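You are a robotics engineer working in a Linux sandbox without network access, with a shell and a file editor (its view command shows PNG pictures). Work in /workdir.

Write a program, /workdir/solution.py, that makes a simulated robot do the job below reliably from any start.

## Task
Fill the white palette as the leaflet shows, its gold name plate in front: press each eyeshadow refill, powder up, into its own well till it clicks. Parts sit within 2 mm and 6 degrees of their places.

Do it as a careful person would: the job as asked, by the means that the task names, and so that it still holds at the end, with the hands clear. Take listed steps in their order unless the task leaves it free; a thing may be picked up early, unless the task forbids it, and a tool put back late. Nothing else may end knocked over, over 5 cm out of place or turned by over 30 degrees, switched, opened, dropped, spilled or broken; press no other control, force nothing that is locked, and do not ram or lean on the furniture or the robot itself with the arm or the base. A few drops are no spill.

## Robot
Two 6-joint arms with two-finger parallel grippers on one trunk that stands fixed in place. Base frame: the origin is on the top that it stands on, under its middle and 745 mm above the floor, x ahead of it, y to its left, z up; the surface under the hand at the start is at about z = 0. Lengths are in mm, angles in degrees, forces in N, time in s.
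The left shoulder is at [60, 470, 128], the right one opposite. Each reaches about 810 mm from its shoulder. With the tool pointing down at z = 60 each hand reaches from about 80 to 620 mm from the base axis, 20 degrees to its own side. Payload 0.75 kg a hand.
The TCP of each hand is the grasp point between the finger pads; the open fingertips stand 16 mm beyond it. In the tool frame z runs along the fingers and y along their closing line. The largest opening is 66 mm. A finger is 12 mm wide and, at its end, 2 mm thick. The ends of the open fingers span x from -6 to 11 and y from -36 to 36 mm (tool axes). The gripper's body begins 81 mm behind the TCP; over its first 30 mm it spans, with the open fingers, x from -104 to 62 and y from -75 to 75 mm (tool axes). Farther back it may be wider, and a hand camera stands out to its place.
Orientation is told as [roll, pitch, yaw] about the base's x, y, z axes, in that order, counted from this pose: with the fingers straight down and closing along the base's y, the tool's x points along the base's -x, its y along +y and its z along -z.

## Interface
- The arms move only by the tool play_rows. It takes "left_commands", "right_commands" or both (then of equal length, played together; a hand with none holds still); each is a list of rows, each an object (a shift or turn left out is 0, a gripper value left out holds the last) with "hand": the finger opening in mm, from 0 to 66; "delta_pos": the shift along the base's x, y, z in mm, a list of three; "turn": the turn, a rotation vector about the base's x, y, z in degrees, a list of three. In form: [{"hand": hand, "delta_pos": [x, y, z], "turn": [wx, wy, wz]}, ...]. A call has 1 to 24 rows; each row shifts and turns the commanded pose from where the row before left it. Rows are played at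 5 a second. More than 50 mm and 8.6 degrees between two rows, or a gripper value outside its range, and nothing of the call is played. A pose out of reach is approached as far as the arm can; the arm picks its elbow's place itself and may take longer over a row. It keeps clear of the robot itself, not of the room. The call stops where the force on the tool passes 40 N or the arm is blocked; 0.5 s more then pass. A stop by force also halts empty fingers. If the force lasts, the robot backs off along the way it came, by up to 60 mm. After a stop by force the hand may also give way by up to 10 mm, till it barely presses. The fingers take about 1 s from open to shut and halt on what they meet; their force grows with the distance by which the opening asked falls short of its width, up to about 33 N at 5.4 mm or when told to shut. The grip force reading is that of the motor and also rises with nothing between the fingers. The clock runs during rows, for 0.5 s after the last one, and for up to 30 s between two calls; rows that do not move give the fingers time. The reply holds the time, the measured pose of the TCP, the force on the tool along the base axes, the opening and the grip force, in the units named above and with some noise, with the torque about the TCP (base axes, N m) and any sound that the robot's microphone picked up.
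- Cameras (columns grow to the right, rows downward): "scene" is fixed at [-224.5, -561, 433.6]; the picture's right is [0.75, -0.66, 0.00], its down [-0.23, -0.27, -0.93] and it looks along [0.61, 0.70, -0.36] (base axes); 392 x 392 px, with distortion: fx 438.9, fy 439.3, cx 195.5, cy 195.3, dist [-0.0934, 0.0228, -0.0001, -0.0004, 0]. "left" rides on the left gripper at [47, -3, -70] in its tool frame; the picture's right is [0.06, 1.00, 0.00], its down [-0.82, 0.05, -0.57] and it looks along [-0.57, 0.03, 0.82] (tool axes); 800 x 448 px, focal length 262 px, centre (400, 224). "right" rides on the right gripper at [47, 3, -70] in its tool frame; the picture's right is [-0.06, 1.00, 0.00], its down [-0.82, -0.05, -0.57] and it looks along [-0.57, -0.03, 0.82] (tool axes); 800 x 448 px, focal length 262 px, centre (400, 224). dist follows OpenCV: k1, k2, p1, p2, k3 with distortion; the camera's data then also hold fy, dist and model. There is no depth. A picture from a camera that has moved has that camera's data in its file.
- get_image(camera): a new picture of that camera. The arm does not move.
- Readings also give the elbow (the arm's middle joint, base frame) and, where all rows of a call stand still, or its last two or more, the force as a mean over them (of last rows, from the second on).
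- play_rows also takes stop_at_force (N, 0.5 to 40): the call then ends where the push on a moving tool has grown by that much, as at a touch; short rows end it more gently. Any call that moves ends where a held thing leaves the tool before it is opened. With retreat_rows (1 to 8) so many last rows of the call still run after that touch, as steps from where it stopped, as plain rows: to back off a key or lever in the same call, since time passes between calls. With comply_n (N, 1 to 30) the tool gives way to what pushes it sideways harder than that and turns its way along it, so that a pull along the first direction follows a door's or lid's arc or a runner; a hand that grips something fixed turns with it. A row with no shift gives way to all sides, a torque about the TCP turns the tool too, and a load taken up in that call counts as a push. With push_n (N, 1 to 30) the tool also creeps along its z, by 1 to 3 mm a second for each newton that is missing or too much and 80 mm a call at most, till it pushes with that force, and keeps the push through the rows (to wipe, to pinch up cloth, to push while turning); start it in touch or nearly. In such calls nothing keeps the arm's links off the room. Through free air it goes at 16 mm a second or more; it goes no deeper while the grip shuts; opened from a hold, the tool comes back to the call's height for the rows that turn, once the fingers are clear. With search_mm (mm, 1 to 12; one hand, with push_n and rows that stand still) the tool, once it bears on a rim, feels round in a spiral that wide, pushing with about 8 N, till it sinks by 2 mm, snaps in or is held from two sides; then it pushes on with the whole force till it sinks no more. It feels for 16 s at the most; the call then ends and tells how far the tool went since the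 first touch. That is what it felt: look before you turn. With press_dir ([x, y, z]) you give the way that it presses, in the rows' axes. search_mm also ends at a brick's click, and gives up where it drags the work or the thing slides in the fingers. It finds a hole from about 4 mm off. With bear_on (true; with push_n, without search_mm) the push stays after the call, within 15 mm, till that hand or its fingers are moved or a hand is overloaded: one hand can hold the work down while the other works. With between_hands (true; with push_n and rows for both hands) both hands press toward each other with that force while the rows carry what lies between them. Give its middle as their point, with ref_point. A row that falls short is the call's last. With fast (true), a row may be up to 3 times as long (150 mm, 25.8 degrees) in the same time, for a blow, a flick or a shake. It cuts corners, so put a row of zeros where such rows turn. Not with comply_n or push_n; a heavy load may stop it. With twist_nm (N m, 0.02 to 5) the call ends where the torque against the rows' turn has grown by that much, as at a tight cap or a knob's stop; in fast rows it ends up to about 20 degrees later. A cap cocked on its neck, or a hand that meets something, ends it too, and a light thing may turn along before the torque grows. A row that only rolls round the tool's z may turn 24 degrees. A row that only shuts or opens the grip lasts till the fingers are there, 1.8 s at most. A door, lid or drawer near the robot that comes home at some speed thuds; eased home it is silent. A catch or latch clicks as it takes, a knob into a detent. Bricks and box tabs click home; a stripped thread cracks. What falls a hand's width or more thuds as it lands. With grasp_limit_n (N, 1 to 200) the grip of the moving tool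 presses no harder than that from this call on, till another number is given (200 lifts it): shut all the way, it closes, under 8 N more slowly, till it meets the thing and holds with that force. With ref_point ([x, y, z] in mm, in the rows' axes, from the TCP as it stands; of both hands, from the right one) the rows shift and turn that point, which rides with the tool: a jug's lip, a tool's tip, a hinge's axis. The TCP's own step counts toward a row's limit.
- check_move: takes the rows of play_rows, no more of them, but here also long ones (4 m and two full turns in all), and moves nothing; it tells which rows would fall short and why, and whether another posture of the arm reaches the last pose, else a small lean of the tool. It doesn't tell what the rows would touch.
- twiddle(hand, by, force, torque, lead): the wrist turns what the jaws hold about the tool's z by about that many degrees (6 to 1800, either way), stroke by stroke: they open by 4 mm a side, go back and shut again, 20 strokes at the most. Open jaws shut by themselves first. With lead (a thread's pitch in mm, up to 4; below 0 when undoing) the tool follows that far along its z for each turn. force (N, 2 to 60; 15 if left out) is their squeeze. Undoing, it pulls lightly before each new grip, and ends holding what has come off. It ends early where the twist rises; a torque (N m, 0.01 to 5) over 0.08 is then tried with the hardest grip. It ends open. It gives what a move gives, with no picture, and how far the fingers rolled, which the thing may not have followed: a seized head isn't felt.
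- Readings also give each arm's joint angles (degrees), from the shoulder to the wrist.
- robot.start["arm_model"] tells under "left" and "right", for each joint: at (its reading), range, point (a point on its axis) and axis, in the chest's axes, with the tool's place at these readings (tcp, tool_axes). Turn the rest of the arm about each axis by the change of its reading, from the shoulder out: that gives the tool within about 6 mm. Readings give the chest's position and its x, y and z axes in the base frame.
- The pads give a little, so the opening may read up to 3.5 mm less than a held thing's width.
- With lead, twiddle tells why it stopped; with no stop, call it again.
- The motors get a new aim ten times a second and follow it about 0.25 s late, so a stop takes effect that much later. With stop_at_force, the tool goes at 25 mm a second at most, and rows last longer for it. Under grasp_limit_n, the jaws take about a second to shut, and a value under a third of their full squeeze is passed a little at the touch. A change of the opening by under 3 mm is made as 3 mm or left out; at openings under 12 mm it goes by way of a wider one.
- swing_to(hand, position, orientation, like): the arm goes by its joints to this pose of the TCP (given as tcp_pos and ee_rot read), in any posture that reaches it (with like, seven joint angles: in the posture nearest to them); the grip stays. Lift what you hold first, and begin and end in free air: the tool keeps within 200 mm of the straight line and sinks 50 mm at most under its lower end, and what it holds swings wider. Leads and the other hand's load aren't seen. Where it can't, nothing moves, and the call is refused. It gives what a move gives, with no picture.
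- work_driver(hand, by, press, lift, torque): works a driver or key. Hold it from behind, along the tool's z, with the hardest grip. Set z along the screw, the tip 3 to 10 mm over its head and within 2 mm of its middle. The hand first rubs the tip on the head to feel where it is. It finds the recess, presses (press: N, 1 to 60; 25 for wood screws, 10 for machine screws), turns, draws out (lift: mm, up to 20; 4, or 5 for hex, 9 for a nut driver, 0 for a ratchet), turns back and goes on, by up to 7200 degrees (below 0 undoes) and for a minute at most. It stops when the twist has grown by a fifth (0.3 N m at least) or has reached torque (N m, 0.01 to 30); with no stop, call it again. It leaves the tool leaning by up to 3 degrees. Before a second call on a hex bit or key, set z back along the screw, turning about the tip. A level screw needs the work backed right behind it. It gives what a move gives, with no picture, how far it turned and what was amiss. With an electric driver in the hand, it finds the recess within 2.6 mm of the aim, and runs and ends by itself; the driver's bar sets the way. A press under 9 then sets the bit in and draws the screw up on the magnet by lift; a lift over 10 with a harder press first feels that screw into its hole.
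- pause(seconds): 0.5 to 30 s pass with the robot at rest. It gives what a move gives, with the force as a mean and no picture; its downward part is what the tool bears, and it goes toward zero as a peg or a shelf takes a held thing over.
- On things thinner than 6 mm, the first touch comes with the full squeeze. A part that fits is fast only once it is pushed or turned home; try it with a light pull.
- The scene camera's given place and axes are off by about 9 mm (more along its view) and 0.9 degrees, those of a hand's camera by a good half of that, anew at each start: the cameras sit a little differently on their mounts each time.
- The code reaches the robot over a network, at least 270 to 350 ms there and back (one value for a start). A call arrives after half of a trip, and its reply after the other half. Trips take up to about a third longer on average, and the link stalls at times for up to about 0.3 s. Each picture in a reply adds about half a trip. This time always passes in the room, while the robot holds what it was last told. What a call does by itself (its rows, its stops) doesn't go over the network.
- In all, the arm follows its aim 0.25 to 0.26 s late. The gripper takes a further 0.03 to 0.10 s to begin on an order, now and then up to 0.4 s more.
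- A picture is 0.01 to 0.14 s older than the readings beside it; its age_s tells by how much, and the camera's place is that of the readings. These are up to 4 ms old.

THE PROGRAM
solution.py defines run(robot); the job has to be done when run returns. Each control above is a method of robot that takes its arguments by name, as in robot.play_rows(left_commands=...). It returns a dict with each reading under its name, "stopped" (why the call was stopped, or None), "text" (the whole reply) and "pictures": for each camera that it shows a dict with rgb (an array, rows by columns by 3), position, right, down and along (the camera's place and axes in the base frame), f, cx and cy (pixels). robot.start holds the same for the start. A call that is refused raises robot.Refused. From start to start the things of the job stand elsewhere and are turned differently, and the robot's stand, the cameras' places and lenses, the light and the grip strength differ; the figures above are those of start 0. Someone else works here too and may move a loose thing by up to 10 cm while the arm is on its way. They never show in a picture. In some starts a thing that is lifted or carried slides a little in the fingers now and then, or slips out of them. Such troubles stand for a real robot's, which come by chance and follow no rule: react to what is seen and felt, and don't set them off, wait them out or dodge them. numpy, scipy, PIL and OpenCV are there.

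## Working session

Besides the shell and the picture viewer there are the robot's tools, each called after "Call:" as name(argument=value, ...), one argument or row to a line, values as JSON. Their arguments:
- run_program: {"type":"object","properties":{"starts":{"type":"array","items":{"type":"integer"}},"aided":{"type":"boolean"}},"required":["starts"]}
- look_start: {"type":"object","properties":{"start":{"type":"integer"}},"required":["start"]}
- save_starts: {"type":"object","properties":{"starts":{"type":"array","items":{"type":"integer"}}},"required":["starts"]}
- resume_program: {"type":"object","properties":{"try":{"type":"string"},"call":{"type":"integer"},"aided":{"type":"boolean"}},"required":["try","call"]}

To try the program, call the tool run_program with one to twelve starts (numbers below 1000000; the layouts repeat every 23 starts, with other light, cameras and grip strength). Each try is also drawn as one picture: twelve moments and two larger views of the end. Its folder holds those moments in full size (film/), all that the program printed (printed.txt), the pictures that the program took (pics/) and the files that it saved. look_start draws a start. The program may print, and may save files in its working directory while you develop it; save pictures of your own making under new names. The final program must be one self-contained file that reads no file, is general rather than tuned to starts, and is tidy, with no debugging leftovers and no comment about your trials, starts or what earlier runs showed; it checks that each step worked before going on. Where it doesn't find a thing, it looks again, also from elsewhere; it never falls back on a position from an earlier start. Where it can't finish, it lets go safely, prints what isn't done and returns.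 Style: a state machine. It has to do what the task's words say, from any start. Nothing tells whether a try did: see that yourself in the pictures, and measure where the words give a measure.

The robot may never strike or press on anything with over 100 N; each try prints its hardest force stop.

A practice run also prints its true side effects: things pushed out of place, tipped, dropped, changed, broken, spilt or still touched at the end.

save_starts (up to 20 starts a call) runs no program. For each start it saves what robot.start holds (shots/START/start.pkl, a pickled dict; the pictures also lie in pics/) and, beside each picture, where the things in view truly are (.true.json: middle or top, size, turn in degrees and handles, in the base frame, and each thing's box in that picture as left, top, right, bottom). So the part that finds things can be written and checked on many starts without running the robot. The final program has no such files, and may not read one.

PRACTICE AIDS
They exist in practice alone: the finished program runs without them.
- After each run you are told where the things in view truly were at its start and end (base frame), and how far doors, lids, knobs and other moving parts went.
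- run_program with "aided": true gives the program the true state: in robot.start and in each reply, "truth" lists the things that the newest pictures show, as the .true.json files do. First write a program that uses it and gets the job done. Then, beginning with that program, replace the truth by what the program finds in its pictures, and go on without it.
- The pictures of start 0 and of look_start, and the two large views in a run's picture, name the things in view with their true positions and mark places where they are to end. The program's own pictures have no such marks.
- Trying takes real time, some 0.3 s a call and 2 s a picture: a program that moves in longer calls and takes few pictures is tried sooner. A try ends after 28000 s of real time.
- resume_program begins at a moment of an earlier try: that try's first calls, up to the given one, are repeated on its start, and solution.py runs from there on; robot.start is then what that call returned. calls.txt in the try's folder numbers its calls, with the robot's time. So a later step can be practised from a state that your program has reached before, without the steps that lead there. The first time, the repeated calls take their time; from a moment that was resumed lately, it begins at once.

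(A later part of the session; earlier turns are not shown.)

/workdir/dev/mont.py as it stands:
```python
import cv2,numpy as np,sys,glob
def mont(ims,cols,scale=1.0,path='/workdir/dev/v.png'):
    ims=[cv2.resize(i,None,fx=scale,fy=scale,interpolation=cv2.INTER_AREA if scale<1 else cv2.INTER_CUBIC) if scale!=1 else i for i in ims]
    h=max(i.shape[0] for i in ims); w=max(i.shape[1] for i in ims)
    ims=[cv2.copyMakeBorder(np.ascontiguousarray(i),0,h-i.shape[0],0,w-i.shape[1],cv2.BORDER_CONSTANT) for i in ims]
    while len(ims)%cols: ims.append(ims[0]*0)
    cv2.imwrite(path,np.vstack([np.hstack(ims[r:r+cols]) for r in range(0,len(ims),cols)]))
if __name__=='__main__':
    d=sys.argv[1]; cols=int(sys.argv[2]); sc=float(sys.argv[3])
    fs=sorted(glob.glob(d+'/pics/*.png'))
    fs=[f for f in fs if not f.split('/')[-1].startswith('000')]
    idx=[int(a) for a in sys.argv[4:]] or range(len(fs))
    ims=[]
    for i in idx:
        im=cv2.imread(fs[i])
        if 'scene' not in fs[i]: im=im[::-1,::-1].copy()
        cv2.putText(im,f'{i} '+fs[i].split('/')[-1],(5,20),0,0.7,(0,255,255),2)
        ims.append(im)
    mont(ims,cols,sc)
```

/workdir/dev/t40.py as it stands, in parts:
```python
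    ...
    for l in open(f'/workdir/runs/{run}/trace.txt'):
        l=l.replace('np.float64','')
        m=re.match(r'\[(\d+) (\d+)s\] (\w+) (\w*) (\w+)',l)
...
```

```bash
cd /workdir; cat src/d_job.py
```

```text
# ---------------------------------------------------------------- planning a carry

LEANS = {0: 0.0, 12: 0.5, 24: 1.6, 33: 4.0}  # a leaning hand reaches farther, at that cost
RELAY_COST = 3.0  # of setting a refill down for the other hand
GRIP_DEPTH = 5.5  # of the fingertips below the powder
SEAT = pose(t=[0, 0, STANDS_OUT])
QUARTERS = [pose(yawed(angle)) for angle in (0, 90, 180, 270)]

# The refill goes in tilted, its lowest corner first, and slides into the well's corner, which sets it right.
# Each stage gives how far that corner is short of the well's corner and how high it is above the palette.
TILT = 9.0
OVER, NEAR, DIP, IN = [(15, 36)], [(13, 25), (9, 13)], [(5.5, -2.5)], [(2.5, -4.5), (-0.5, -6), (-2, -9.2)]


def grasp(refill, lean):
    return refill @ hand_at([0, 0, lean / 20 - GRIP_DEPTH], 0, lean)


def grip_depth(held):
    """How far below the powder the fingertips' lower corners are. Too deep, they keep the refill out of its well."""
    return -apply(inv(held), FINGER[:2])[:, 2].min()


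def between_fingers(held):
    """A refill's pose in the tool frame once the fingers have centred and squared it."""
    pitch = np.degrees(np.arctan2(-held[0, 2], -held[2, 2]))
    return pose(turn([0, pitch, 0]) @ DOWN, held[:3, 3] * [1, 0, 1])


def insertion(arm, well, held, stages):
    """The hand's poses at these stages. The leading corner is the one farthest from the shoulder."""
    away = np.r_[np.sign((well[:3, 3] - arm.shoulder) @ well[:3, :2]), 0]
    R = turn(TILT * np.cross([0, 0, 1], away))
    corner = R @ (15 * away - [0, 0, REFILL_HEIGHT])
    return [well @ pose(R, (WELL_HALF - short) * away + [0, 0, height] - corner) @ inv(held) for short, height in stages]


def cheapest(options):
    return min(options, key=lambda option: option[0], default=(np.inf, None))


def way_into(arm, well, held):
    """The cost and the pose of the well, counted from the side from which the arm fills it best."""
    def strain(side):
        over, down = insertion(arm, side, held, OVER + IN[-1:])
        return arm.strain(over, down, raised(down, 25))

    return cheapest((strain(well @ Q), well @ Q) for Q in QUARTERS)


def way_onto(arm, spots, held):
    """The cost and the pose of the first of the spots on which the arm can set its refill down."""
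    for spot in spots:
        cost, place = cheapest((arm.strain(raised(spot @ Q, 40) @ inv(held)), spot @ Q) for Q in QUARTERS)
        if cost < np.inf:
            return cost, place
    return np.inf, None


def finger_room(hand, opening, obstacles):
    """How far the open fingers stay from the obstacles, each a top's pose with its half sizes."""
    outline = [[x, side * (opening / 2 + y), z] for x in (-3, 3, 9) for side in (-1, 1) for y, z in ((0, 16), (2, 16), (6, 9))]
    points = apply(hand, outline)
    return min(gap(T, half, points[points[:, 2] < T[2, 3] - 1]).min(initial=20) for T, half in obstacles)


@dataclass
class Pick:
    arm: Arm
    refill: np.ndarray  # counted from the side that the hand faces
    lean: float
    opening: float
    relay: bool


# ---------------------------------------------------------------- the job

FACING = -90.0  # the palette's yaw with its name plate toward the robot
WALL_GRIPS = [hand_at([0, -15, -5], 0), hand_at([0, -15, -5], 180), hand_at([23, 7, -5], 90), hand_at([-23, 7, -5], -90)]
POSTS = [(230, 170, 170), (290, 20, 170), (370, 190, 160), (200, 60, 190), (300, 130, 150), (220, 290, 170), (380, 300, 160)]
MOST_PRESSES = 3
MOST_TRIES = 14
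MOST_TROUBLES = 40


class Job:
    """The state machine. Each state is a method that returns the next one; any Trouble leads to recover."""

    def __init__(self, robot):
        self.robot = robot
        self.sounds = []
        self.arms = [Arm(robot, side, self.sounds) for side in ('right', 'left')]
        self.arm = self.arms[0]  # the one at work
        self.leaflet = None  # the printed shade for each well
        self.misprint = {}  # for each well, how its refill's shade differs from the printed one
        self.palette = None
        self.loose = {}  # for each well, the last sighting of its refill
        self.filled = set()  # the wells that hold their refills
        self.clicked = set()
        self.given_up = {}
        self.k = None  # the number of the well at hand
        self.last_place = None  # of its refill
        self.pick = None
        self.held = None  # the pose, in the tool frame, of what the hand holds
        self.hold = None
        self.tries = Counter()

    def run(self):
        state = self.begin
        while state:
            try:
                state = state()
            except Trouble as trouble:
                print(f'{state.__name__}: {trouble}')
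                state = self.recover if self.may_try('troubles', MOST_TROUBLES) else None
        self.finish()

    def may_try(self, what, most):
        self.tries[what] += 1
        return self.tries[what] <= most

    def use(self, arm):
        """Clears the way for that arm."""
        for other in self.arms:
            if other is not arm:
                self.arm = other
                other.park()
        self.arm = arm

    # ---- what is known and seen

    def well(self, k):
        return self.palette @ pose(t=WELLS[k])

    def shades(self):
        return self.leaflet + (np.median(list(self.misprint.values()), 0) if len(self.misprint) > 2 else 0)

    def well_for(self, tint):
        """The well to which a refill of that shade belongs, or None."""
        unlike = unlikeness(tint, self.shades())
        return int(unlike.argmin()) if unlike.min() < 1.4 else None

    def obstacles(self):
        refills = [s.pose for k, s in self.loose.items() if k != self.k] + [self.well(k) @ SEAT for k in self.filled]
        return [(self.palette, PALETTE_HALF)] + [(T, 15.0) for T in refills]

    def free_spots(self):
        """Clear places among the things on the board, those nearest to both arms first."""
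        things = self.obstacles() + [(self.last_place, 15.0)]
        corners = np.vstack([apply(T, CORNERS * np.r_[half * np.ones(2), 0]) for T, half in things])
        low, high = corners.min(0) + 20, corners.max(0) - 20
        points = grid(np.arange(low[0], high[0], 8), np.arange(low[1], high[1], 8), [LYING]).reshape(-1, 3)
        room = np.min([gap(T, half, points) for T, half in things[:-1]], 0)
        reach = np.max([norm(points - arm.shoulder, axis=1) for arm in self.arms], 0)
        best = np.argsort(reach + 8 * np.maximum(0, 38 - room))
        return [pose(self.palette[:3, :3], points[n]) for n in best[room[best] > 24][:60:6]]

    def look(self):
        view = self.arm.look()
        if self.held is not None:
            view.hidden = view.hidden_with([self.arm.tool @ self.held])
        return view

    def see_palette(self, view):
        astray = {self.k} if self.held is None and self.k not in self.loose else set()
        T = find_palette(view, self.filled, set(range(len(WELLS))) - self.filled - astray, self.palette)
        if T is not None:
            self.palette = self.arm.level(view, T)
        return T is not None

    def take_stock(self, view):
        """Notes all that the view shows: the leaflet, the palette and the refills."""
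        if self.leaflet is None:
            self.leaflet = read_leaflet(view)
        palette_seen = self.see_palette(view)
        if self.palette is None or self.leaflet is None:
            return
        overview = Overview(view, self.palette)
        for sighting in sorted(overview.on_board(), key=lambda s: s.clearness):
            k = self.well_for(sighting.shade)
            if k is not None and k not in self.filled:
                self.loose[k] = sighting
                self.misprint[k] = sighting.shade - self.leaflet[k]
        if self.k is None or self.k in self.loose or self.k in self.filled or self.held is not None:
            return
        if palette_seen and self.lies_in_well(view, self.k) and self.tries['press', self.k] < MOST_PRESSES:
            self.filled.add(self.k)
            return
        for sighting in sorted(overview.astray(self.shades()[self.k]), key=lambda s: s.clearness):
            if self.well_for(sighting.shade) == self.k:
                self.loose[self.k] = sighting

    def lies_in_well(self, view, k):
        """Whether the view shows the right refill in that well, powder up."""
        seat = self.well(k) @ SEAT
        T, clearness = measure_refill(view, [seat], 4, FLAT, whole=False)
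        tint = Overview(view, self.palette).tint(T)
        return clearness > Overview.CLEAR and norm((T - seat)[:2, 3]) < 3 and unlikeness(tint, self.shades()).argmin() == k

    def holds_refill(self):
        return self.arm.shut and 25 < self.arm.opening < 34

    def heard_click(self):
        return any('snap' in sound for sound in self.sounds)

    def check_hold(self, view):
        """Follows the refill where it has slid in the fingers. Returns whether it is still held well."""
        if not self.holds_refill():
            raise Trouble('the refill is no longer in the fingers')
        T = self.hold.follow(view)
        if T is None:
            return False
        self.held = between_fingers(inv(self.arm.tool) @ T)
        slide = difference(self.held, inv(grasp(np.eye(4), self.pick.lean)))
        return norm(slide[:3]) < 9 and norm(slide[3:]) < 15

    def poses_at(self, stages):
        """The hand's poses at these stages of the insertion, with the refill turned as it is."""
        well = squared_up(self.well(self.k), yaw_of(self.arm.now @ self.held))
        return insertion(self.arm, well, self.held, stages)

    def aside_of(self, stages):
        return norm(difference(self.poses_at(stages)[-1], self.arm.now)[:2])

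    def depth_in_well(self):
        """Of the held refill's two corners beside the leading one: they stay on the rim unless it is in."""
        T = inv(self.well(self.k)) @ self.arm.now @ self.held
        heights = np.sort(apply(T, 15 * CORNERS - [0, 0, REFILL_HEIGHT])[:, 2])
        return -heights[1:3].mean() if norm(T[:2, 3]) < 7 else 0.0

    def plan(self, arms):
        """The best way for one of the arms to take the refill at hand, or None."""
        sighting, obstacles, spots = self.loose[self.k], self.obstacles(), self.free_spots()
        options = []
        for arm, lean in itertools.product(arms, LEANS):
            held = inv(grasp(np.eye(4), lean))
            direct = way_into(arm, self.well(self.k), held)[0] if sighting.flat else np.inf
            relay = way_onto(arm, spots[:1], held)[0] + RELAY_COST
            for refill in (sighting.pose @ Q for Q in QUARTERS):
                hand = grasp(refill, lean)
                cost = LEANS[lean] + min(direct, relay) + arm.strain(hand, raised(hand, 75))
                for opening, tight in ((44, 0), (38, 0.6)):
                    crowding = max(0, 7 - finger_room(hand, opening, obstacles)) / 2
                    options.append((cost + tight + crowding, Pick(arm, refill, lean, opening, relay < direct)))
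        cost, pick = cheapest(options)
        return pick if cost < np.inf else None

    # ---- states: getting ready

    def begin(self):
        for arm in self.arms:
            self.arm = arm
            self.take_stock(arm.view_of(self.robot.start))
        return self.survey

    def posts(self):
        """The places from which to look about: above where a refill was lost, then on both sides of the palette."""
        if self.last_place is not None:
            for turned, height in ((0, 100), (70, 120), (-70, 120)):
                point = np.r_[self.last_place[:2, 3], height]
                hands = [hand_at(point, self.arm.bearing(self.last_place) + turned, lean) for lean in LEANS]
                yield from [(self.arm, hand) for hand in hands if self.arm.strain(hand) < np.inf][:1]
        middle = np.mean([arm.now[1, 3] for arm in self.arms])
        if self.palette is None:
            yield self.arms[int(middle > 0)], hand_at([240, middle, 170])
        for (x, aside, z), arm in itertools.product(POSTS, self.arms):
            yield arm, hand_at([x, (middle if self.palette is None else self.palette[1, 3]) + arm.sign * aside, z])

    def survey(self):
        """Looks from one place after another until all that is missing has been seen."""
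        wanted = set(range(len(WELLS))) - self.filled if self.k is None else {self.k}
        for arm, hand in self.posts():
            if arm.strain(hand) < np.inf:
                self.use(arm)
                arm.travel(hand, opening=66)
                self.take_stock(self.look())
                if wanted <= self.filled | set(self.loose):
                    return self.choose
        if self.leaflet is None or self.palette is None:
            print('The palette or its leaflet was not found.')
            return None
        if self.k is not None and not self.may_try(('survey', self.k), 1):
            self.given_up[self.k] = 'its refill was not found lying powder up'
        return self.choose

    def choose(self):
        """Takes the first well of the leaflet's order that is not done."""
        if self.heard_click():
            self.filled.add(self.k)
            self.clicked.add(self.k)
        self.sounds.clear()
        if abs(wrap(yaw_of(self.palette) - FACING)) > 11 and not self.filled and self.may_try('turn', 4):
            return self.turn_palette
        k = next((k for k in range(len(WELLS)) if k not in self.clicked and k not in self.given_up), None)
        if k != self.k:
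            self.k, self.last_place = k, None
        if k is None:
            return self.inspect
        if not self.may_try(k, MOST_TRIES):
            self.given_up[k] = 'its refill did not click in after many tries'
            return self.choose
        return self.press if k in self.filled else self.locate if k in self.loose else self.survey

    def turn_palette(self):
        """Lifts the empty palette by a wall between two wells and sets it down with its name plate in front."""
        def ease(arm, hand):
            return arm.strain(self.palette @ hand, raised(self.place_for_palette() @ hand, 30)), (arm, hand)

        cost, (arm, hand) = cheapest(itertools.starmap(ease, itertools.product(self.arms, WALL_GRIPS)))
        if cost == np.inf:
            raise Trouble('the palette is out of reach')
        self.use(arm)
        for height in (90, 30):
            arm.travel(raised(self.palette @ hand, height), opening=32)
            before = self.palette
            if not self.see_palette(self.look()) or norm(difference(self.palette, before)) > height / 2:
                return self.survey
        arm.move(raised(self.palette @ hand, 12), step=6)
        arm.move(self.palette @ hand, step=5)
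        arm.grip(0)
        if not 11 < arm.opening < 19:
            raise Trouble("the fingers missed the palette's wall")
        self.held = inv(arm.now) @ self.palette
        start, end = arm.now, self.place_for_palette() @ inv(self.held)
        arm.move(raised(start, 22), raised(end, 22), step=10)
        self.palette = arm.now @ self.held
        self.let_go(PALETTE_TOP)
        arm.rise(110)
        return self.choose if self.see_palette(self.look()) else self.survey

    def place_for_palette(self):
        """The palette facing the robot where it is, or just beside that where refills are in the way."""
        refills = np.array([s.pose[:3, 3] for s in self.loose.values()]).reshape(-1, 3)
        shifts = grid(*[np.arange(-24, 25, 8)] * 2, [0]).reshape(-1, 3)
        places = [pose(yawed(FACING), self.palette[:3, 3] + shift) for shift in shifts]
        return cheapest((norm(shift) / 3 - gap(T, PALETTE_HALF, refills).min(initial=50), T) for shift, T in zip(shifts, places))[1]

    # ---- states: one refill

    def locate(self):
        """Looks at the refill from above, with the hand that is to take it."""
        self.last_place = self.loose[self.k].pose
        self.pick = self.plan(self.arms)
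        del self.loose[self.k]
        if self.pick is None:
            raise Trouble('the refill or its well is out of reach')
        self.use(self.pick.arm)
        self.arm.travel(raised(grasp(self.pick.refill, self.pick.lean), 75), opening=self.pick.opening)
        self.take_stock(self.look())
        if self.k not in self.loose or norm((self.loose[self.k].pose - self.last_place)[:2, 3]) > 35:
            return self.choose
        self.last_place = self.loose[self.k].pose
        self.pick = self.plan([self.arm])
        return self.take_refill if self.pick else self.choose

    def take_refill(self):
        """Measures the refill from close by, grips it near its top and lifts it."""
        arm, pick, flat = self.arm, self.pick, self.loose.pop(self.k).flat

        def measure(view, refill, radius):
            refill, clearness = measure_refill(view, turned_a_little(refill), radius, BY_SIZE if flat else ANYHOW, flat)
            if clearness < Overview.CLEAR:
                raise Trouble('the refill is not where it was')
            return refill

        arm.travel(raised(grasp(pick.refill, pick.lean), 28), opening=pick.opening)
        refill = measure(self.look(), pick.refill, 10)
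        for last in (False, False, True):
            hand = grasp(refill, pick.lean)
            arm.move(raised(hand, 13), step=6)
            arm.lower_to(hand, step=5, above=1.8, below=2.2)
            arm.grip(0)
            if not self.holds_refill():
                raise Trouble('the fingers missed the refill')
            view = self.look()
            refill = measure(view, refill, 7)
            held = between_fingers(inv(arm.now) @ refill)
            if last or 2 < grip_depth(held) < 8.7:
                break
            arm.grip(pick.opening)
        self.held, self.hold = held, Hold(view, inv(view.cam) @ refill)
        arm.rise()
        return self.set_down if pick.relay else self.carry

    def set_down(self):
        """Lays the refill on a clear spot of the board, for the other hand or a better grip."""
        arm = self.arm
        for last in (False, True):
            spot = way_onto(arm, self.free_spots(), self.held)[1]
            if spot is None:
                raise Trouble('there is no clear spot within reach')
            arm.travel(raised(spot, 14 if last else 40) @ inv(self.held))
            if not last:
                view = self.look()
                self.take_stock(view)
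                self.check_hold(view)
        self.last_place = spot
        self.let_go(spot[2, 3])
        arm.rise()
        self.loose[self.k] = Sighting(spot, self.shades()[self.k], 0.0, True)
        return self.choose

    def carry(self):
        """Brings the refill, tilted, over its well."""
        cost, well = way_into(self.arm, self.well(self.k), self.held)
        if cost == np.inf or not self.may_try(('carry', self.k, self.tries[self.k]), 3):
            return self.set_down
        self.arm.travel(*insertion(self.arm, well, self.held, OVER))
        view = self.look()
        if not self.see_palette(view):
            return self.seek_palette
        if not self.check_hold(view):
            return self.set_down
        return self.line_up if self.aside_of(OVER) < 25 else self.carry

    def seek_palette(self):
        """Looks for the palette from higher up, the refill in hand."""
        self.arm.rise()
        self.arm.move(hand_at([self.palette[0, 3] - 40, self.palette[1, 3] + 60 * self.arm.sign, 140]))
        return self.carry if self.see_palette(self.look()) else self.set_down

    def line_up(self):
        """Comes down to just above the well and looks once more."""
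        self.arm.move(*self.poses_at(NEAR), step=5)
        view = self.look()
        self.see_palette(view)
        if not self.check_hold(view):
            return self.set_down
        if self.aside_of(NEAR) < 8:
            return self.insert
        self.arm.rise()
        return self.carry

    def insert(self):
        """Slides the refill into the well's corner, and lets go only where it has got in."""
        arm = self.arm
        dip, *goals = self.poses_at(DIP + IN)
        arm.lower_to(dip, step=2.5, above=1.5, below=np.inf)
        arm.move(*goals, step=2.5, down=True)
        if self.depth_in_well() < 1.5:
            arm.move(raised(goals[-1], -2), step=2.5, down=True)
        view = self.look()
        self.see_palette(view)
        if not (self.heard_click() or self.check_hold(view) and self.depth_in_well() > 0.8):
            arm.rise()
            return self.carry
        self.last_place, self.held = self.well(self.k), None
        arm.grip(39)
        self.filled.add(self.k)
        self.tries['press', self.k] = 0
        arm.rise(50)
        return self.press

    def press(self):
        """Presses on the refill's rim with both fingertips until it clicks."""
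        def ease(arm, Q, lean):
            hand = Q @ hand_at([0, 0, 0], 0, lean)
            change = 1 if arm is not self.arm else abs(wrap(heading_of(self.well(self.k) @ hand) - heading_of(arm.now))) / 150
            return arm.strain(raised(self.well(self.k) @ hand, 35)) + LEANS[lean] + 2 * change, (arm, hand)

        cost, (arm, hand) = cheapest(itertools.starmap(ease, itertools.product(self.arms, QUARTERS, LEANS)))
        if cost == np.inf:
            raise Trouble('the well is out of reach')
        self.use(arm)
        arm.travel(raised(self.well(self.k) @ hand, 24), opening=25)
        view = self.look()
        self.last_place = self.well(self.k)
        self.see_palette(view)
        if not self.lies_in_well(view, self.k) or not self.may_try(('press', self.k), MOST_PRESSES):
            self.filled.remove(self.k)
            return self.choose
        if norm((self.well(self.k) - self.last_place)[:2, 3]) > 15:
            return self.choose
        hand = self.well(self.k) @ hand
        arm.move(raised(hand, 11), step=4)
        arm.move(raised(hand, -3 * self.tries['press', self.k]), step=2.5, down=True)
        arm.rise()
        return self.choose

    # ---- states: troubles and the end

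    def let_go(self, height):
        """Lowers what the hand holds until its top is at that height, and opens the fingers a little."""
        above = (self.arm.now @ self.held)[2, 3] - height
        self.held = None
        self.arm.move(raised(self.arm.now, -above - 1), step=4)
        self.arm.grip(self.arm.opening + 12)

    def recover(self):
        """Keeps a refill that is still in the fingers; else frees the hand, so that it can look again."""
        if self.held is not None:
            self.arm.grip(0)
            if self.holds_refill() and self.may_try(('keep', self.k), 3):
                self.arm.rise()
                return self.set_down
        self.free_hand()
        return self.survey if self.k is None else self.choose

    def free_hand(self):
        """Sets down what the hand holds, a refill or the palette, and lifts the hand clear."""
        arm = self.arm
        if self.held is not None:
            self.last_place = arm.now @ self.held
            if arm.opening > 20:
                below = [T[2, 3] for T, half in self.obstacles() if gap(T, half, self.last_place[:3, 3]) < 15]
                self.let_go(max(below, default=BOARD_TOP) + REFILL_HEIGHT)
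            elif arm.opening > 5:
                self.let_go(PALETTE_TOP)
            self.held = None
        elif arm.shut:
            arm.grip(min(66, arm.opening + 12))
        arm.rise()

    def inspect(self):
        """Looks at the palette from above until each well that clicked has shown its refill."""
        unseen = set(self.clicked)
        for arm, hand in self.posts_over_palette():
            self.use(arm)
            arm.travel(hand, opening=66)
            view = self.look()
            if self.see_palette(view):
                unseen = {k for k in unseen if not self.lies_in_well(view, k)}
            if not unseen:
                break
        for k in unseen:
            self.given_up[k] = 'its refill clicked, but does not show in place'
        return None

    def posts_over_palette(self):
        x, y, _ = self.palette[:3, 3]
        posts = [(arm, hand_at([x + ahead, y + arm.sign * 20, 130])) for ahead in (-20, 30) for arm in self.arms]
        return sorted((post for post in posts if post[0].strain(post[1]) < np.inf), key=lambda post: post[0] is not self.arm)

    def finish(self):
        for step in (self.free_hand, *(arm.park for arm in self.arms)):
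            try:
                step()
            except Trouble as trouble:
                print(f'finish: {trouble}')
        for k in range(len(WELLS)):
            if k in self.given_up or k not in self.clicked:
                print(f"Not done: well {k + 1}, {self.given_up.get(k, 'it was not reached')}.")
        if self.palette is not None and abs(wrap(yaw_of(self.palette) - FACING)) > 30:
            print("Not done: the palette's name plate is not in front.")
        if len(self.clicked) == len(WELLS) and not self.given_up:
            print('All refills have clicked into their wells.')


def run(robot):
    Job(robot).run()
```

```bash
cd /workdir; ls runs | tail -15; sed 's/np.float64//g; s/array//g' runs/026_start116/trace.txt | cut -c1-190 | sed -n 1,140p; cat dev/t31.py; cat dev/spy.py
```

```text
025_start113
025_start114
025_start97
026_start115
026_start116
026_start119
026_start122
026_start126
026_start127
026_start128
026_start131
026_start132
026_start133
026_start134
026_start137
[0 0s] begin  right
     pal 0 False true ([278.0, 60.0, 17.0], -60.0)
     stock {} true None
     pal 0 False true ([278.0, 60.0, 17.0], -60.0)
     stock {} true None
[0 0s] survey  left
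     pal 3 (([281.3,  63.1]), (-60.5), ([-1.5,  0.1]), (-0.5)) true ([278.0, 60.0, 17.0], -60.0)
     stock {'pink': (250, 219), 'black': (311, 254), 'gold': (244, -105), 'teal': (246, 310), 'purple': (246, -163)} true None
     pal 6 (([286.3,  52.1]), (-62.8), ([-0.1, -2.2]), (0.5)) true ([278.0, 60.0, 17.0], -60.0)
     stock {'pink': (250, 219), 'black': (311, 254), 'gold': (242, -113), 'teal': (246, 310), 'purple': (242, -171), 'brown': (366, -108), 'cream': (364, -178)} true None
     pal 9 (([279.1,  63.1]), (-60.7), ([-1.5, -0.3]), (-0.5)) true ([278.0, 60.0, 17.0], -60.0)
     stock {'pink': (248, 218), 'black': (309, 253), 'gold': (242, -113), 'teal': (244, 308), 'purple': (242, -171), 'brown': (366, -108), 'cream': (364, -178), 'orange': (370, 287), 'red': 
[9 34s] turn_palette  left
     pal 11 (([280.7,  62.7]), (-60.6), ([-1.5,  0.1]), (-0.6)) true ([278.0, 60.0, 17.0], -60.0)
     pal 13 (([362.7,  30.2]), (-60.4), ([-1.5,  0.3]), (-0.6)) true ([361.0, 29.0, 17.0], -59.0)
[13 45s] survey  left
     pal 17 (([368.2,  17.7]), (-62.5), ([-0.1, -2.2]), (-0.3)) true ([361.0, 29.0, 17.0], -59.0)
     stock {'pink': (248, 218), 'black': (309, 253), 'gold': (243, -112), 'teal': (244, 308), 'purple': (243, -170), 'brown': (367, -106), 'cream': (365, -177), 'orange': (370, 287), 'red': 
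[17 57s] turn_palette  right
     pal 20 (([362.9,  32.4]), (-60.0), ([-1.6, -0. ]), (-0.6)) true ([361.0, 29.0, 17.0], -59.0)
     pal 22 (([363. ,  30.9]), (-60.5), ([-1.4,  0.1]), (-0.1)) true ([361.0, 29.0, 17.0], -59.0)
     pal 30 (([360.9,  32.9]), (-89.5), ([-1.5,  0.1]), (-0.1)) true ([359.0, 30.0, 17.0], -89.0)
[30 90s] locate gold left
     plan ('right', 19, 24, 44, '')
     pal 33 (([371.3,  12.9]), (-92.8), ([-0.3, -2. ]), (3.6)) true ([359.0, 30.0, 17.0], -89.0)
     stock {'pink': (248, 218), 'black': (309, 253), 'teal': (244, 308), 'purple': (243, -170), 'brown': (369, -112), 'cream': (365, -177), 'orange': (370, 287), 'red': (370, 217), 'gold': (
     plan ('right', 17, 24, 44, '')
[33 100s] take_refill gold right
[40 114s] carry gold right
     pal 42 False true ([359.0, 30.0, 17.0], -89.0)
[42 119s] seek_palette gold right
     pal 44 (([363. ,  23.3]), (-91.5), ([-0.4, -2.3]), (-0.2)) true ([359.0, 30.0, 17.0], -89.0)
[44 127s] carry gold right
     pal 46 (([363.5,  27.9]), (-91.2), ([-0.5, -3.5]), (-2.2)) true ([359.0, 30.0, 17.0], -89.0)
     hold True [-3.2 -0.   2.   0.   0.   0. ] at [-17.2  13.3  48.4] [ 8.2  9.2 -0.5] z [31.1 35.4 35.9] 29.0
[46 133s] line_up gold right
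     pal 48 (([363.3,  27.9]), (-91.1), ([-0.5, -3.6]), (-2.4)) true ([359.0, 30.0, 17.0], -89.0)
     hold True [-3.2 -0.   2.   0.   0.   0. ] at [-6.2  5.4 28.4] [ 9.   9.3 -0.3] z [11.  15.7 15.8] 29.0
[48 136s] insert gold right
     pal 51 (([365.2,  29.6]), (-90.1), ([-0.6, -3.5]), (-2.3)) true ([361.0, 32.0, 17.0], -88.0)
     hold True [-3.2 -0.   2.   0.   0.   0. ] at [ 2.4 -1.4  9.7] [ 9.2  8.9 -0.8] z [-7.7 -3.  -2.9] 29.0
[53 146s] press gold right
     pal 55 (([365.2,  29.4]), (-90.3), ([-0.6, -3.5]), (-0.8)) true ([361.0, 32.0, 17.0], -88.0)
     lies gold True ([417.0, -12.0, 26.0], -87.0, 0)
   call 57 play_rows ['heard: snap'] None
[58 156s] locate pink right
     plan ('left', -91, 24, 44, '')
     pal 62 (([355.4,  17.2]), (-89.0), ([-0.6,  2.7]), (13.7)) true ([362.0, 32.0, 17.0], -88.0)
     stock {'black': (309, 253), 'teal': (244, 308), 'purple': (243, -170), 'brown': (369, -112), 'cream': (365, -177), 'orange': (370, 287), 'red': (364, 212), 'pink': (240, 213)} true ([24
     plan ('left', -90, 12, 44, '')
[62 169s] take_refill pink left
[69 183s] carry pink left
     pal 71 False true ([362.0, 32.0, 17.0], -88.0)
[71 186s] seek_palette pink left
     pal 73 (([363.5,  34.8]), (-88.5), ([-1.4, -0.1]), (-0.2)) true ([362.0, 32.0, 17.0], -88.0)
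[73 194s] carry pink left
[73 194s] set_down pink left
     pal 75 (([364.1,  32.5]), (-88.8), ([-1.4,  0.4]), (0.3)) true ([362.0, 32.0, 17.0], -88.0)
     stock {'black': (309, 253), 'teal': (244, 308), 'purple': (243, -170), 'brown': (369, -112), 'cream': (365, -177), 'orange': (370, 287), 'red': (364, 212)} true ([241.0, 1.0, 54.0], -87
     hold True [-0.4  0.   2.2  0.   0.3  0. ] at [  27.3 -175.6   35.4] [-0.5  0.2  0.3] z [22.2 22.3 22.5] 29.0
[79 210s] locate pink left
     plan ('left', -89, 24, 44, '')
     pal 81 (([363.3,  32.1]), (-88.8), ([-1.3,  0.4]), (1.5)) true ([362.0, 32.0, 17.0], -88.0)
     stock {'black': (309, 253), 'teal': (244, 308), 'purple': (244, -165), 'brown': (369, -112), 'cream': (365, -177), 'orange': (370, 287), 'red': (364, 212), 'pink': (242, 4)} true ([240.
     plan ('left', -89, 24, 44, '')
[81 213s] take_refill pink left
[88 227s] carry pink left
     pal 90 (([361.6,  35.1]), (-88.9), ([-1.4, -0. ]), (0.7)) true ([362.0, 32.0, 17.0], -88.0)
     hold True [-0.3  0.   0.2  0.  -0.1  0. ] at [-9.6 -9.9 50.9] [-8.6  9.1  0.3] z [33.6 38.1 38.4] 29.0
[90 229s] line_up pink left
     pal 92 (([361.6,  34.9]), (-88.9), ([-1.4, -0.1]), (1.0)) true ([362.0, 32.0, 17.0], -88.0)
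     hold True [-0.3  0.   0.2  0.  -0.1  0. ] at [-5.4 -5.5 28.6] [-8.9  9.3  0.3] z [11.2 15.9 16.1] 29.0
[92 233s] insert pink left
     pal 96 (([364.9,  31.8]), (-89.5), ([-1.4, -0.1]), (1.1)) true ([365.0, 29.0, 17.0], -88.0)
     hold True [-0.3  0.   0.2  0.  -0.1  0. ] at [ 2.   1.5 10.3] [-9.   8.7  0.4] z [-7.  -2.5 -2.3] 29.0
[98 245s] press pink left
     pal 100 (([365.5,  31.6]), (-89.3), ([-1.5, -0. ]), (0.9)) true ([365.0, 29.0, 17.0], -88.0)
     lies pink True ([418.0, 31.0, 26.0], -88.0, 0)
   call 102 play_rows ['heard: snap'] None
[103 254s] locate cream left
     plan ('right', -3, 0, 44, 'relay')
     pal 106 (([375.6,  24.5]), (-91.7), ([-1. , -2.1]), (-0.8)) true ([365.0, 29.0, 17.0], -88.0)
     stock {'black': (309, 253), 'teal': (244, 308), 'purple': (244, -165), 'brown': (369, -99), 'orange': (370, 287), 'red': (364, 212), 'cream': (365, -169)} true ([365.0, -165.0, 16.0], -
     plan ('right', 87, 0, 44, 'relay')
[106 264s] take_refill cream right
[113 281s] set_down cream right
     pal 115 (([367.6,  15.9]), (-91.7), ([ 0.6, -2.9]), (0.2)) true ([365.0, 29.0, 17.0], -88.0)
     stock {'black': (309, 253), 'teal': (244, 308), 'purple': (244, -165), 'brown': (369, -99), 'orange': (370, 287), 'red': (364, 212)} true ([242.0, 7.0, 54.0], -89.0, 1)
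     hold True [ 0.2 -0.   0.   0.  -0.1  0. ] at [-64.4 177.8  35.5] [-0.5 -1.4 -0.2] z [22.  22.3 22.8] 29.0
[119 294s] locate cream right
     plan ('left', -92, 12, 44, '')
     pal 122 (([367.6,  29.8]), (-89.4), ([-1.3,  0.3]), (0.8)) true ([365.0, 29.0, 17.0], -88.0)
     stock {'black': (309, 253), 'teal': (244, 308), 'purple': (245, -166), 'brown': (369, -99), 'orange': (370, 287), 'red': (364, 212), 'cream': (245, 14)} true ([242.0, 10.0, 16.0], -88.0
     plan ('left', -90, 12, 44, '')
[122 304s] take_refill cream left
[129 318s] carry cream left
     pal 131 (([364.8,  31.7]), (-89.5), ([-1.4, -0.2]), (-0.1)) true ([365.0, 29.0, 17.0], -88.0)
     hold True [-1.4 -0.   0.8  0.   0.2  0. ] at [-11.   -8.9  51.5] [-8.5  8.9  0. ] z [34.3 38.7 38.9] 29.0
[131 321s] line_up cream left
     pal 133 (([364.8,  31.9]), (-89.4), ([-1.4, -0.2]), (0.1)) true ([365.0, 29.0, 17.0], -88.0)
     hold True [-1.4 -0.   0.8  0.   0.2  0. ] at [-6.5 -6.4 29.4] [-9.3  9.   0.2] z [11.9 16.6 16.8] 29.0
[133 324s] insert cream left
     pal 136 (([366.5,  30.3]), (-90.0), ([-1.3, -0.2]), (0.0)) true ([366.0, 27.0, 17.0], -89.0)
     hold True [-1.4 -0.   0.8  0.   0.2  0. ] at [2.9 1.4 9.6] [-9.4  9.1  0.4] z [-7.9 -3.2 -3. ] 29.0
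[138 335s] press cream left
     pal 140 (([367.3,  30.2]), (-89.9), ([-1.4, -0.1]), (-0.1)) true ([367.0, 27.0, 17.0], -89.0)
     lies cream True ([420.0, 75.0, 26.0], -89.0, 0)
   call 142 play_rows ['heard: snap'] None
[143 344s] locate purple left
     plan ('right', 90, 12, 44, '')
     pal 146 (([377.6,  16.5]), (-92.4), ([-0.2, -3.2]), (-0.4)) true ([367.0, 27.0, 17.0], -89.0)
     stock {'black': (309, 253), 'teal': (244, 308), 'brown': (369, -99), 'orange': (370, 287), 'red': (364, 212), 'purple': (245, -168)} true ([245.0, -165.0, 16.0], -90.0, 0)
     plan ('right', 87, 12, 44, '')
[146 354s] take_refill purple right
[153 368s] carry purple right
     pal 155 (([370.7,  22.8]), (-91.6), ([-0.2, -3.2]), (-2.2)) true ([367.0, 27.0, 17.0], -89.0)
     hold True [ 0.7 -0.   0.4  0.  -0.1  0. ] at [-20.1   4.8  49.3] [ 9.2  9.  -1.1] z [31.9 36.6 36.6] 29.0
[155 371s] line_up purple right
     pal 157 (([370.2,  22.6]), (-91.7), ([-0.1, -3.3]), (-2.1)) true ([367.0, 27.0, 17.0], -89.0)
     hold True [ 0.7 -0.   0.4  0.  -0.1  0. ] at [-6.1  5.3 29.2] [ 9.   9.  -0.2] z [11.9 16.6 16.6] 29.0
[157 374s] insert purple right
     pal 160 (([371.9,  24.8]), (-90.9), ([-0.2, -3.2]), (-1.9)) true ([368.0, 29.0, 17.0], -88.0)
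     hold True [ 0.7 -0.   0.4  0.  -0.1  0. ] at [ 2.3 -1.6 10.6] [ 9.3  8.9 -0.6] z [-6.8 -2.1 -2. ] 29.0
[162 384s] press purple right
     pal 164 (([371.6,  24.6]), (-91.2), ([-0.2, -3.1]), (-0.3)) true ([369.0, 29.0, 17.0], -88.0)
     lies purple True ([378.0, -16.0, 26.0], -88.0, 0)
   call 166 play_rows ['heard: snap'] None
[167 394s] locate red right
     plan ('left', -1, 12, 44, '')
     pal 170 (([368. ,  31.9]), (-89.0), ([-1.5, -0.4]), (0.3)) true ([369.0, 29.0, 17.0], -88.0)
     stock {'black': (309, 253), 'teal': (244, 308), 'brown': (369, -99), 'orange': (368, 288), 'red': (367, 218)} true ([365.0, 215.0, 16.0], -90.0, 0)
     plan ('left', -1, 12, 44, '')
[170 402s] take_refill red left
[177 417s] carry red left
     pal 179 (([369.9,  31.7]), (-89.3), ([-1.4, -0.1]), (-0.0)) true ([369.0, 29.0, 17.0], -88.0)
     hold True [0.3 0.  0.9 0.  0.3 0. ] at [-12.8 -14.8  52.1] [-9.4  9.3 -0. ] z [34.5 39.4 39.4] 29.0
[179 422s] line_up red left
     pal 181 (([369.3,  31.8]), (-89.4), ([-1.4, -0.1]), (-0.3)) true ([369.0, 29.0, 17.0], -88.0)
     hold True [0.3 0.  0.9 0.  0.3 0. ] at [-5.2 -6.  29.4] [-9.2  9.1  0.2] z [12.  16.7 16.8] 29.0
[181 425s] insert red left
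from u2 import *
# usage: t31.py RUN n...   palette overlay at those looks
L=load(sys.argv[1]); ims=[]
for n in map(int,sys.argv[2:]):
    l=L[n]; v=lv(l); f,e=wells_of(l); F=find_palette(v,f,e,l['palette'])
    T,sc,sh=fit_palette(v,inv(v.cam)@l['palette'] if F is None else F,f,e,(10,7,5,3,2) if F is None else (3,2),[10,10,3,1,1,5])
    print(n,l['state'],F is not None,sc,sh,(v.cam@T)[:3,3],tilt_of(v.cam@T))
    ims.append(label(palette_detail(v,T,f,e),n))
mont(ims,2,1)


# ================= practice only: logging =================
import pickle, time, traceback
np.set_printoptions(precision=1, suppress=True, linewidth=200)
NAMES = 'gold pink cream purple red orange black brown teal'.split()
LOG = open('trace.txt', 'w')
REPLIES = []
TRUTH = {}
def note(*a):
    print(*a, file=LOG, flush=True)
class Spy:
    def __init__(s, r):
        s.r = r; s.start = r.start; s.Refused = r.Refused; s.n = 0; s.t = 0; s.hook = None
        s.keep(r.start); pickle.dump(r.start, open('start.pkl', 'wb'))
    def keep(s, rep):
        for t in rep.get('truth', []): TRUTH[t['name']] = t
    def __getattr__(s, n):
        def f(**k):
            if s.hook: k = s.hook(n, k) or k
            try: rep = getattr(s.r, n)(**k)
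            except s.Refused as e:
                note('   REFUSED', e); raise
            s.n += 1; s.t = rep.get('t', s.t)
            REPLIES.append((n, k, {**rep, 'pictures': {c: {a: b for a, b in p.items() if a != 'rgb'} for c, p in rep.get('pictures', {}).items()}}))
            heard = [l for l in rep['text'].splitlines() if l.startswith('heard')]
            if heard or rep.get('stopped'): note('   call', s.n, n, heard, rep.get('stopped'))
            if n == 'get_image': s.keep(rep)
            return rep
        return f
def _wrap(name, after):
    old = getattr(Job, name)
    def f(self, *a, **k):
        r = old(self, *a, **k); after(self, r, *a); return r
    f.__name__ = name; setattr(Job, name, f)
def _state(name):
    old = getattr(Job, name)
    def f(self):
        note(f'[{self.robot.n} {self.robot.t:.0f}s] {name}', NAMES[self.k] if self.k is not None else '', self.arm.side)
        try: return old(self)
        except Trouble as e:
            note('   TROUBLE', e); raise
    f.__name__ = name; setattr(Job, name, f)
for _n in 'begin survey turn_palette locate take_refill set_down carry seek_palette line_up insert press recover inspect finish'.split():
    if hasattr(Job, _n): _state(_n)
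def _tr(self):
    t = TRUTH.get(NAMES[self.k] + ' eyeshadow refill') if self.k is not None else None
    return t and (t['centre'], t['yaw'], t['tilt'])
def _pal(self, r, v):
    t = TRUTH.get('white refill palette')
    note('     pal', self.robot.n, r and (self.palette[:2, 3], round(yaw_of(self.palette), 1), turn_of(self.arm.twist)[:2], round(self.arm.shift[2], 1)), 'true', t and (t['centre'], t['yaw']))
_wrap('see_palette', _pal)
_wrap('take_stock', lambda self, r, v: note('     stock', {NAMES[k]: tuple(s.pose[:3 - s.flat, 3].round().astype(int).tolist()) for k, s in self.loose.items()}, 'true', _tr(self)))
_wrap('plan', lambda self, p, a: note('     plan', p and (p.arm.side, round(yaw_of(p.refill)), p.lean, p.opening, 'relay' * int(p.relay))))
_wrap('lies_in_well', lambda self, r, v, k: note('     lies', NAMES[k], r, _tr(self)))
def _hold(self, r, v):
    X = inv(squared_up(self.well(self.k), yaw_of(self.arm.now @ self.held))) @ self.arm.now @ self.held
    note('     hold', r, difference(self.held, inv(grasp(np.eye(4), self.pick.lean))), 'at', X[:3, 3], turn_of(X[:3, :3]), 'z', np.sort(apply(X, 15 * CORNERS - [0, 0, 13])[:, 2])[:3], self.arm.opening)
_wrap('check_hold', _hold)
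def run(robot):
    spy = Spy(robot); t0 = time.process_time()
    try:
        job = Job(spy)
        if 'inject' in globals(): inject(job, spy)
        job.run()
        print('calls', spy.n, 't', round(spy.t), 'cpu', round(time.process_time() - t0))
    except Exception:
        note(traceback.format_exc()); raise
    finally:
        pickle.dump(REPLIES, open('replies.pkl', 'wb'))
```

```bash
cd /workdir/dev; timeout 500 python3 replay.py ../runs/026_start116 | tail -3; python3 t31.py 026_start116 42 71
```

```text
All refills have clicked into their wells.
42 carry False -128 0.310126582278481 [377.28   3.94  32.  ] 1.445455755119823
71 carry False -175 0.23949579831932774 [354.93  14.39  24.48] 4.576976607081606
```

View /workdir/dev/v.png

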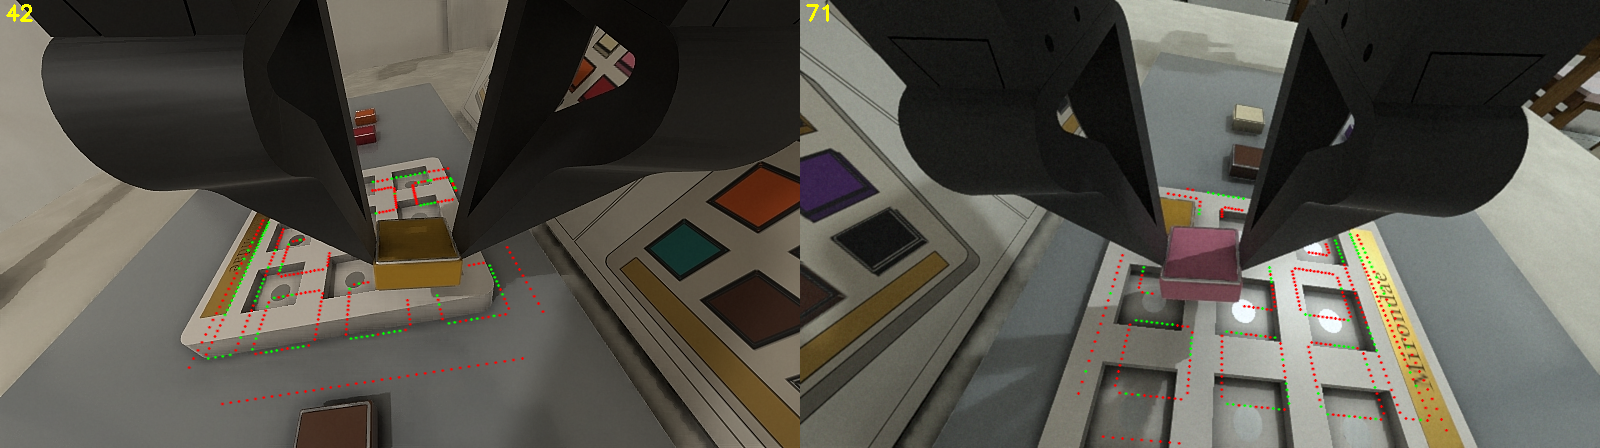

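```bash
cd /workdir/dev; cat u2.py; cat t11.py; cat t51.py
```

```text
import pickle,time,json,sys
for f in ('a_base','b_see'): exec(compile(open(f'/workdir/src/{f}.py').read(),f,'exec'))
sys.path.insert(0,'/workdir/dev')
from mont import mont
np.set_printoptions(precision=2,suppress=True,linewidth=200)
names='gold pink cream purple red orange black brown teal'.split()
def mkview(rec):
    tag,rgb,read,cam,tool,op=rec[:6]
    v=View({'rgb':rgb,'f':261.8,'cx':400,'cy':224,'right':read[:3,0],'down':read[:3,1],'along':read[:3,2],'position':read[:3,3]})
    v.cam=cam;v.tool=tool;v.opening=op;v.tag=tag;v.hide_fingers(tool,op);return v
def load(run): return {l['n']:l for l in pickle.load(open(f'/workdir/runs/{run}/looks.pkl','rb'))}
def lv(l,hide=True):
    v=View({'rgb':cv2.imread(l['file'])[...,::-1],'f':l['f'],'cx':l['centre'][0]+.5,'cy':l['centre'][1]+.5,'right':[1,0,0],'down':[0,1,0],'along':[0,0,1],'position':[0,0,0]})
    v.cam=l['cam']; v.hide_fingers(l['tool'],l['opening']); 
    if hide and l["held"] is not None: v.hidden=v.hidden_with([l["tool"]@l["held"]])
    return v
def draw(v,T,pts,im=None,col=(0,255,0)):
    if im is None: im=v.image[...,::-1].astype(np.uint8).copy()
    for u in v.project(T,pts): cv2.circle(im,tuple(np.clip(u*4,-1e5,1e5).astype(int).tolist()),3,col,-1,cv2.LINE_AA,2)
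    return im

def palette_detail(v,T,filled,empty):
    white=OUTLINE+well_rims(empty); facing=np.sum((inv(T)[:3,3]-OUTLINE.points)*OUTLINE.out,1)>0; white.points[:len(OUTLINE),2]-=facing*16
    powders=sum((rectangle(WELLS[k]+[0,0,6],(POWDER_HALF,)*2,4,3) for k in filled),PLATE_RIM)
    hidden=v.hidden_with([T@pose(t=WELLS[k]+[0,0,7]) for k in filled],7)
    im=v.image[...,::-1].astype(np.uint8).copy()
    for e,img,least,first,h in ((white,v.image.min(2),1.5,False,hidden),(powders,v.shades,0.12,True,v.hidden)):
        seen,n,ok=find_edges(v,img,e,T,2,least,first); uv=v.project(T,e.points); vis=v.shows(uv,grow(h,4)); good=ok&(abs(((uv-seen)*n).sum(1))<1)
        draw(v,T,e.points[vis&good],im); draw(v,T,e.points[vis&~good],im,(0,0,255))
    return im
def label(im,t):
    im=im[::-1,::-1].copy(); cv2.putText(im,str(t),(5,20),0,.7,(0,255,255),2); return im
def wells_of(l):
    f=set(l['filled']); e=set(range(9))-f
    if l['held'] is None: e-={l['k']}
    return f,e
from u2 import *
ims=[]; S=[]; t0=time.time()
for run in sys.argv[1:]:
  for n,l in load(run).items():
    if l['palette'] is None or l['state']=='take_refill' or l['state']=='measure': continue
    v=lv(l); f,e=wells_of(l); F=find_palette(v,f,e,l['palette'])
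    if F is None and l['state'] in('locate','survey','set_down'): continue
    T,sc,sh=fit_palette(v,inv(v.cam)@l['palette'] if F is None else F,f,e,(10,7,5,3,2) if F is None else (3,2),[10,10,3,1,1,5])
    t=l['truth']['white refill palette']; P=v.cam@T
    if F is not None: S.append([sc,sh,norm(P[:2,3]-t['centre'][:2]),abs(wrap(yaw_of(P)-t['yaw'])),tilt_of(P),abs(P[2,3]-25)])
    if F is None or sh<0.8 or sc<110 or S[-1][4]>3 or S[-1][5]>6:
        print(run,n,l['state'],l['k'],F is not None,sc,'%.2f'%sh,np.array(S[-1][2:]) if F is not None else '')
        ims.append(label(palette_detail(v,T,f,e),n))
print(len(S),time.time()-t0); print(np.percentile(S,[0,1,5,50,95,100],axis=0))
if ims: mont(ims[:8],2,1)
import re,sys,glob,numpy as np
num=lambda s:[float(x) for x in re.findall(r'-?\d+\.?\d*',s)]
R=[]
for f in sorted(glob.glob('/workdir/runs/02[3-9]_*/trace.txt')):
    P=[];st=None
    for l in open(f):
        l=l.replace('np.float64','')
        m=re.match(r'\[(\d+) (\d+)s\] (\w+) (\w*) (\w+)',l)
        if m: st=m[3]
        if re.match(r'\s+pal \d+ \(',l) and 'true (' in l:
            v=num(l); P.append((st,v))
    for st,v in P: R.append((f.split('/')[3],st,*v))
for st in sorted({r[1] for r in R}):
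    A=np.array([r[2:] for r in R if r[1]==st])
    print(st,len(A),'tilt',np.percentile(np.hypot(A[:,4],A[:,5]),[50,95,100]).round(1),'z',np.percentile(abs(A[:,6]),[50,95,100]).round(1),'xy',np.percentile(np.hypot(A[:,1]-A[:,7],A[:,2]-A[:,8]),[50,95,100]).round(1))
for r in R:
    if np.hypot(r[6],r[7])>5.5 or abs(r[8])>8: print(r)
```

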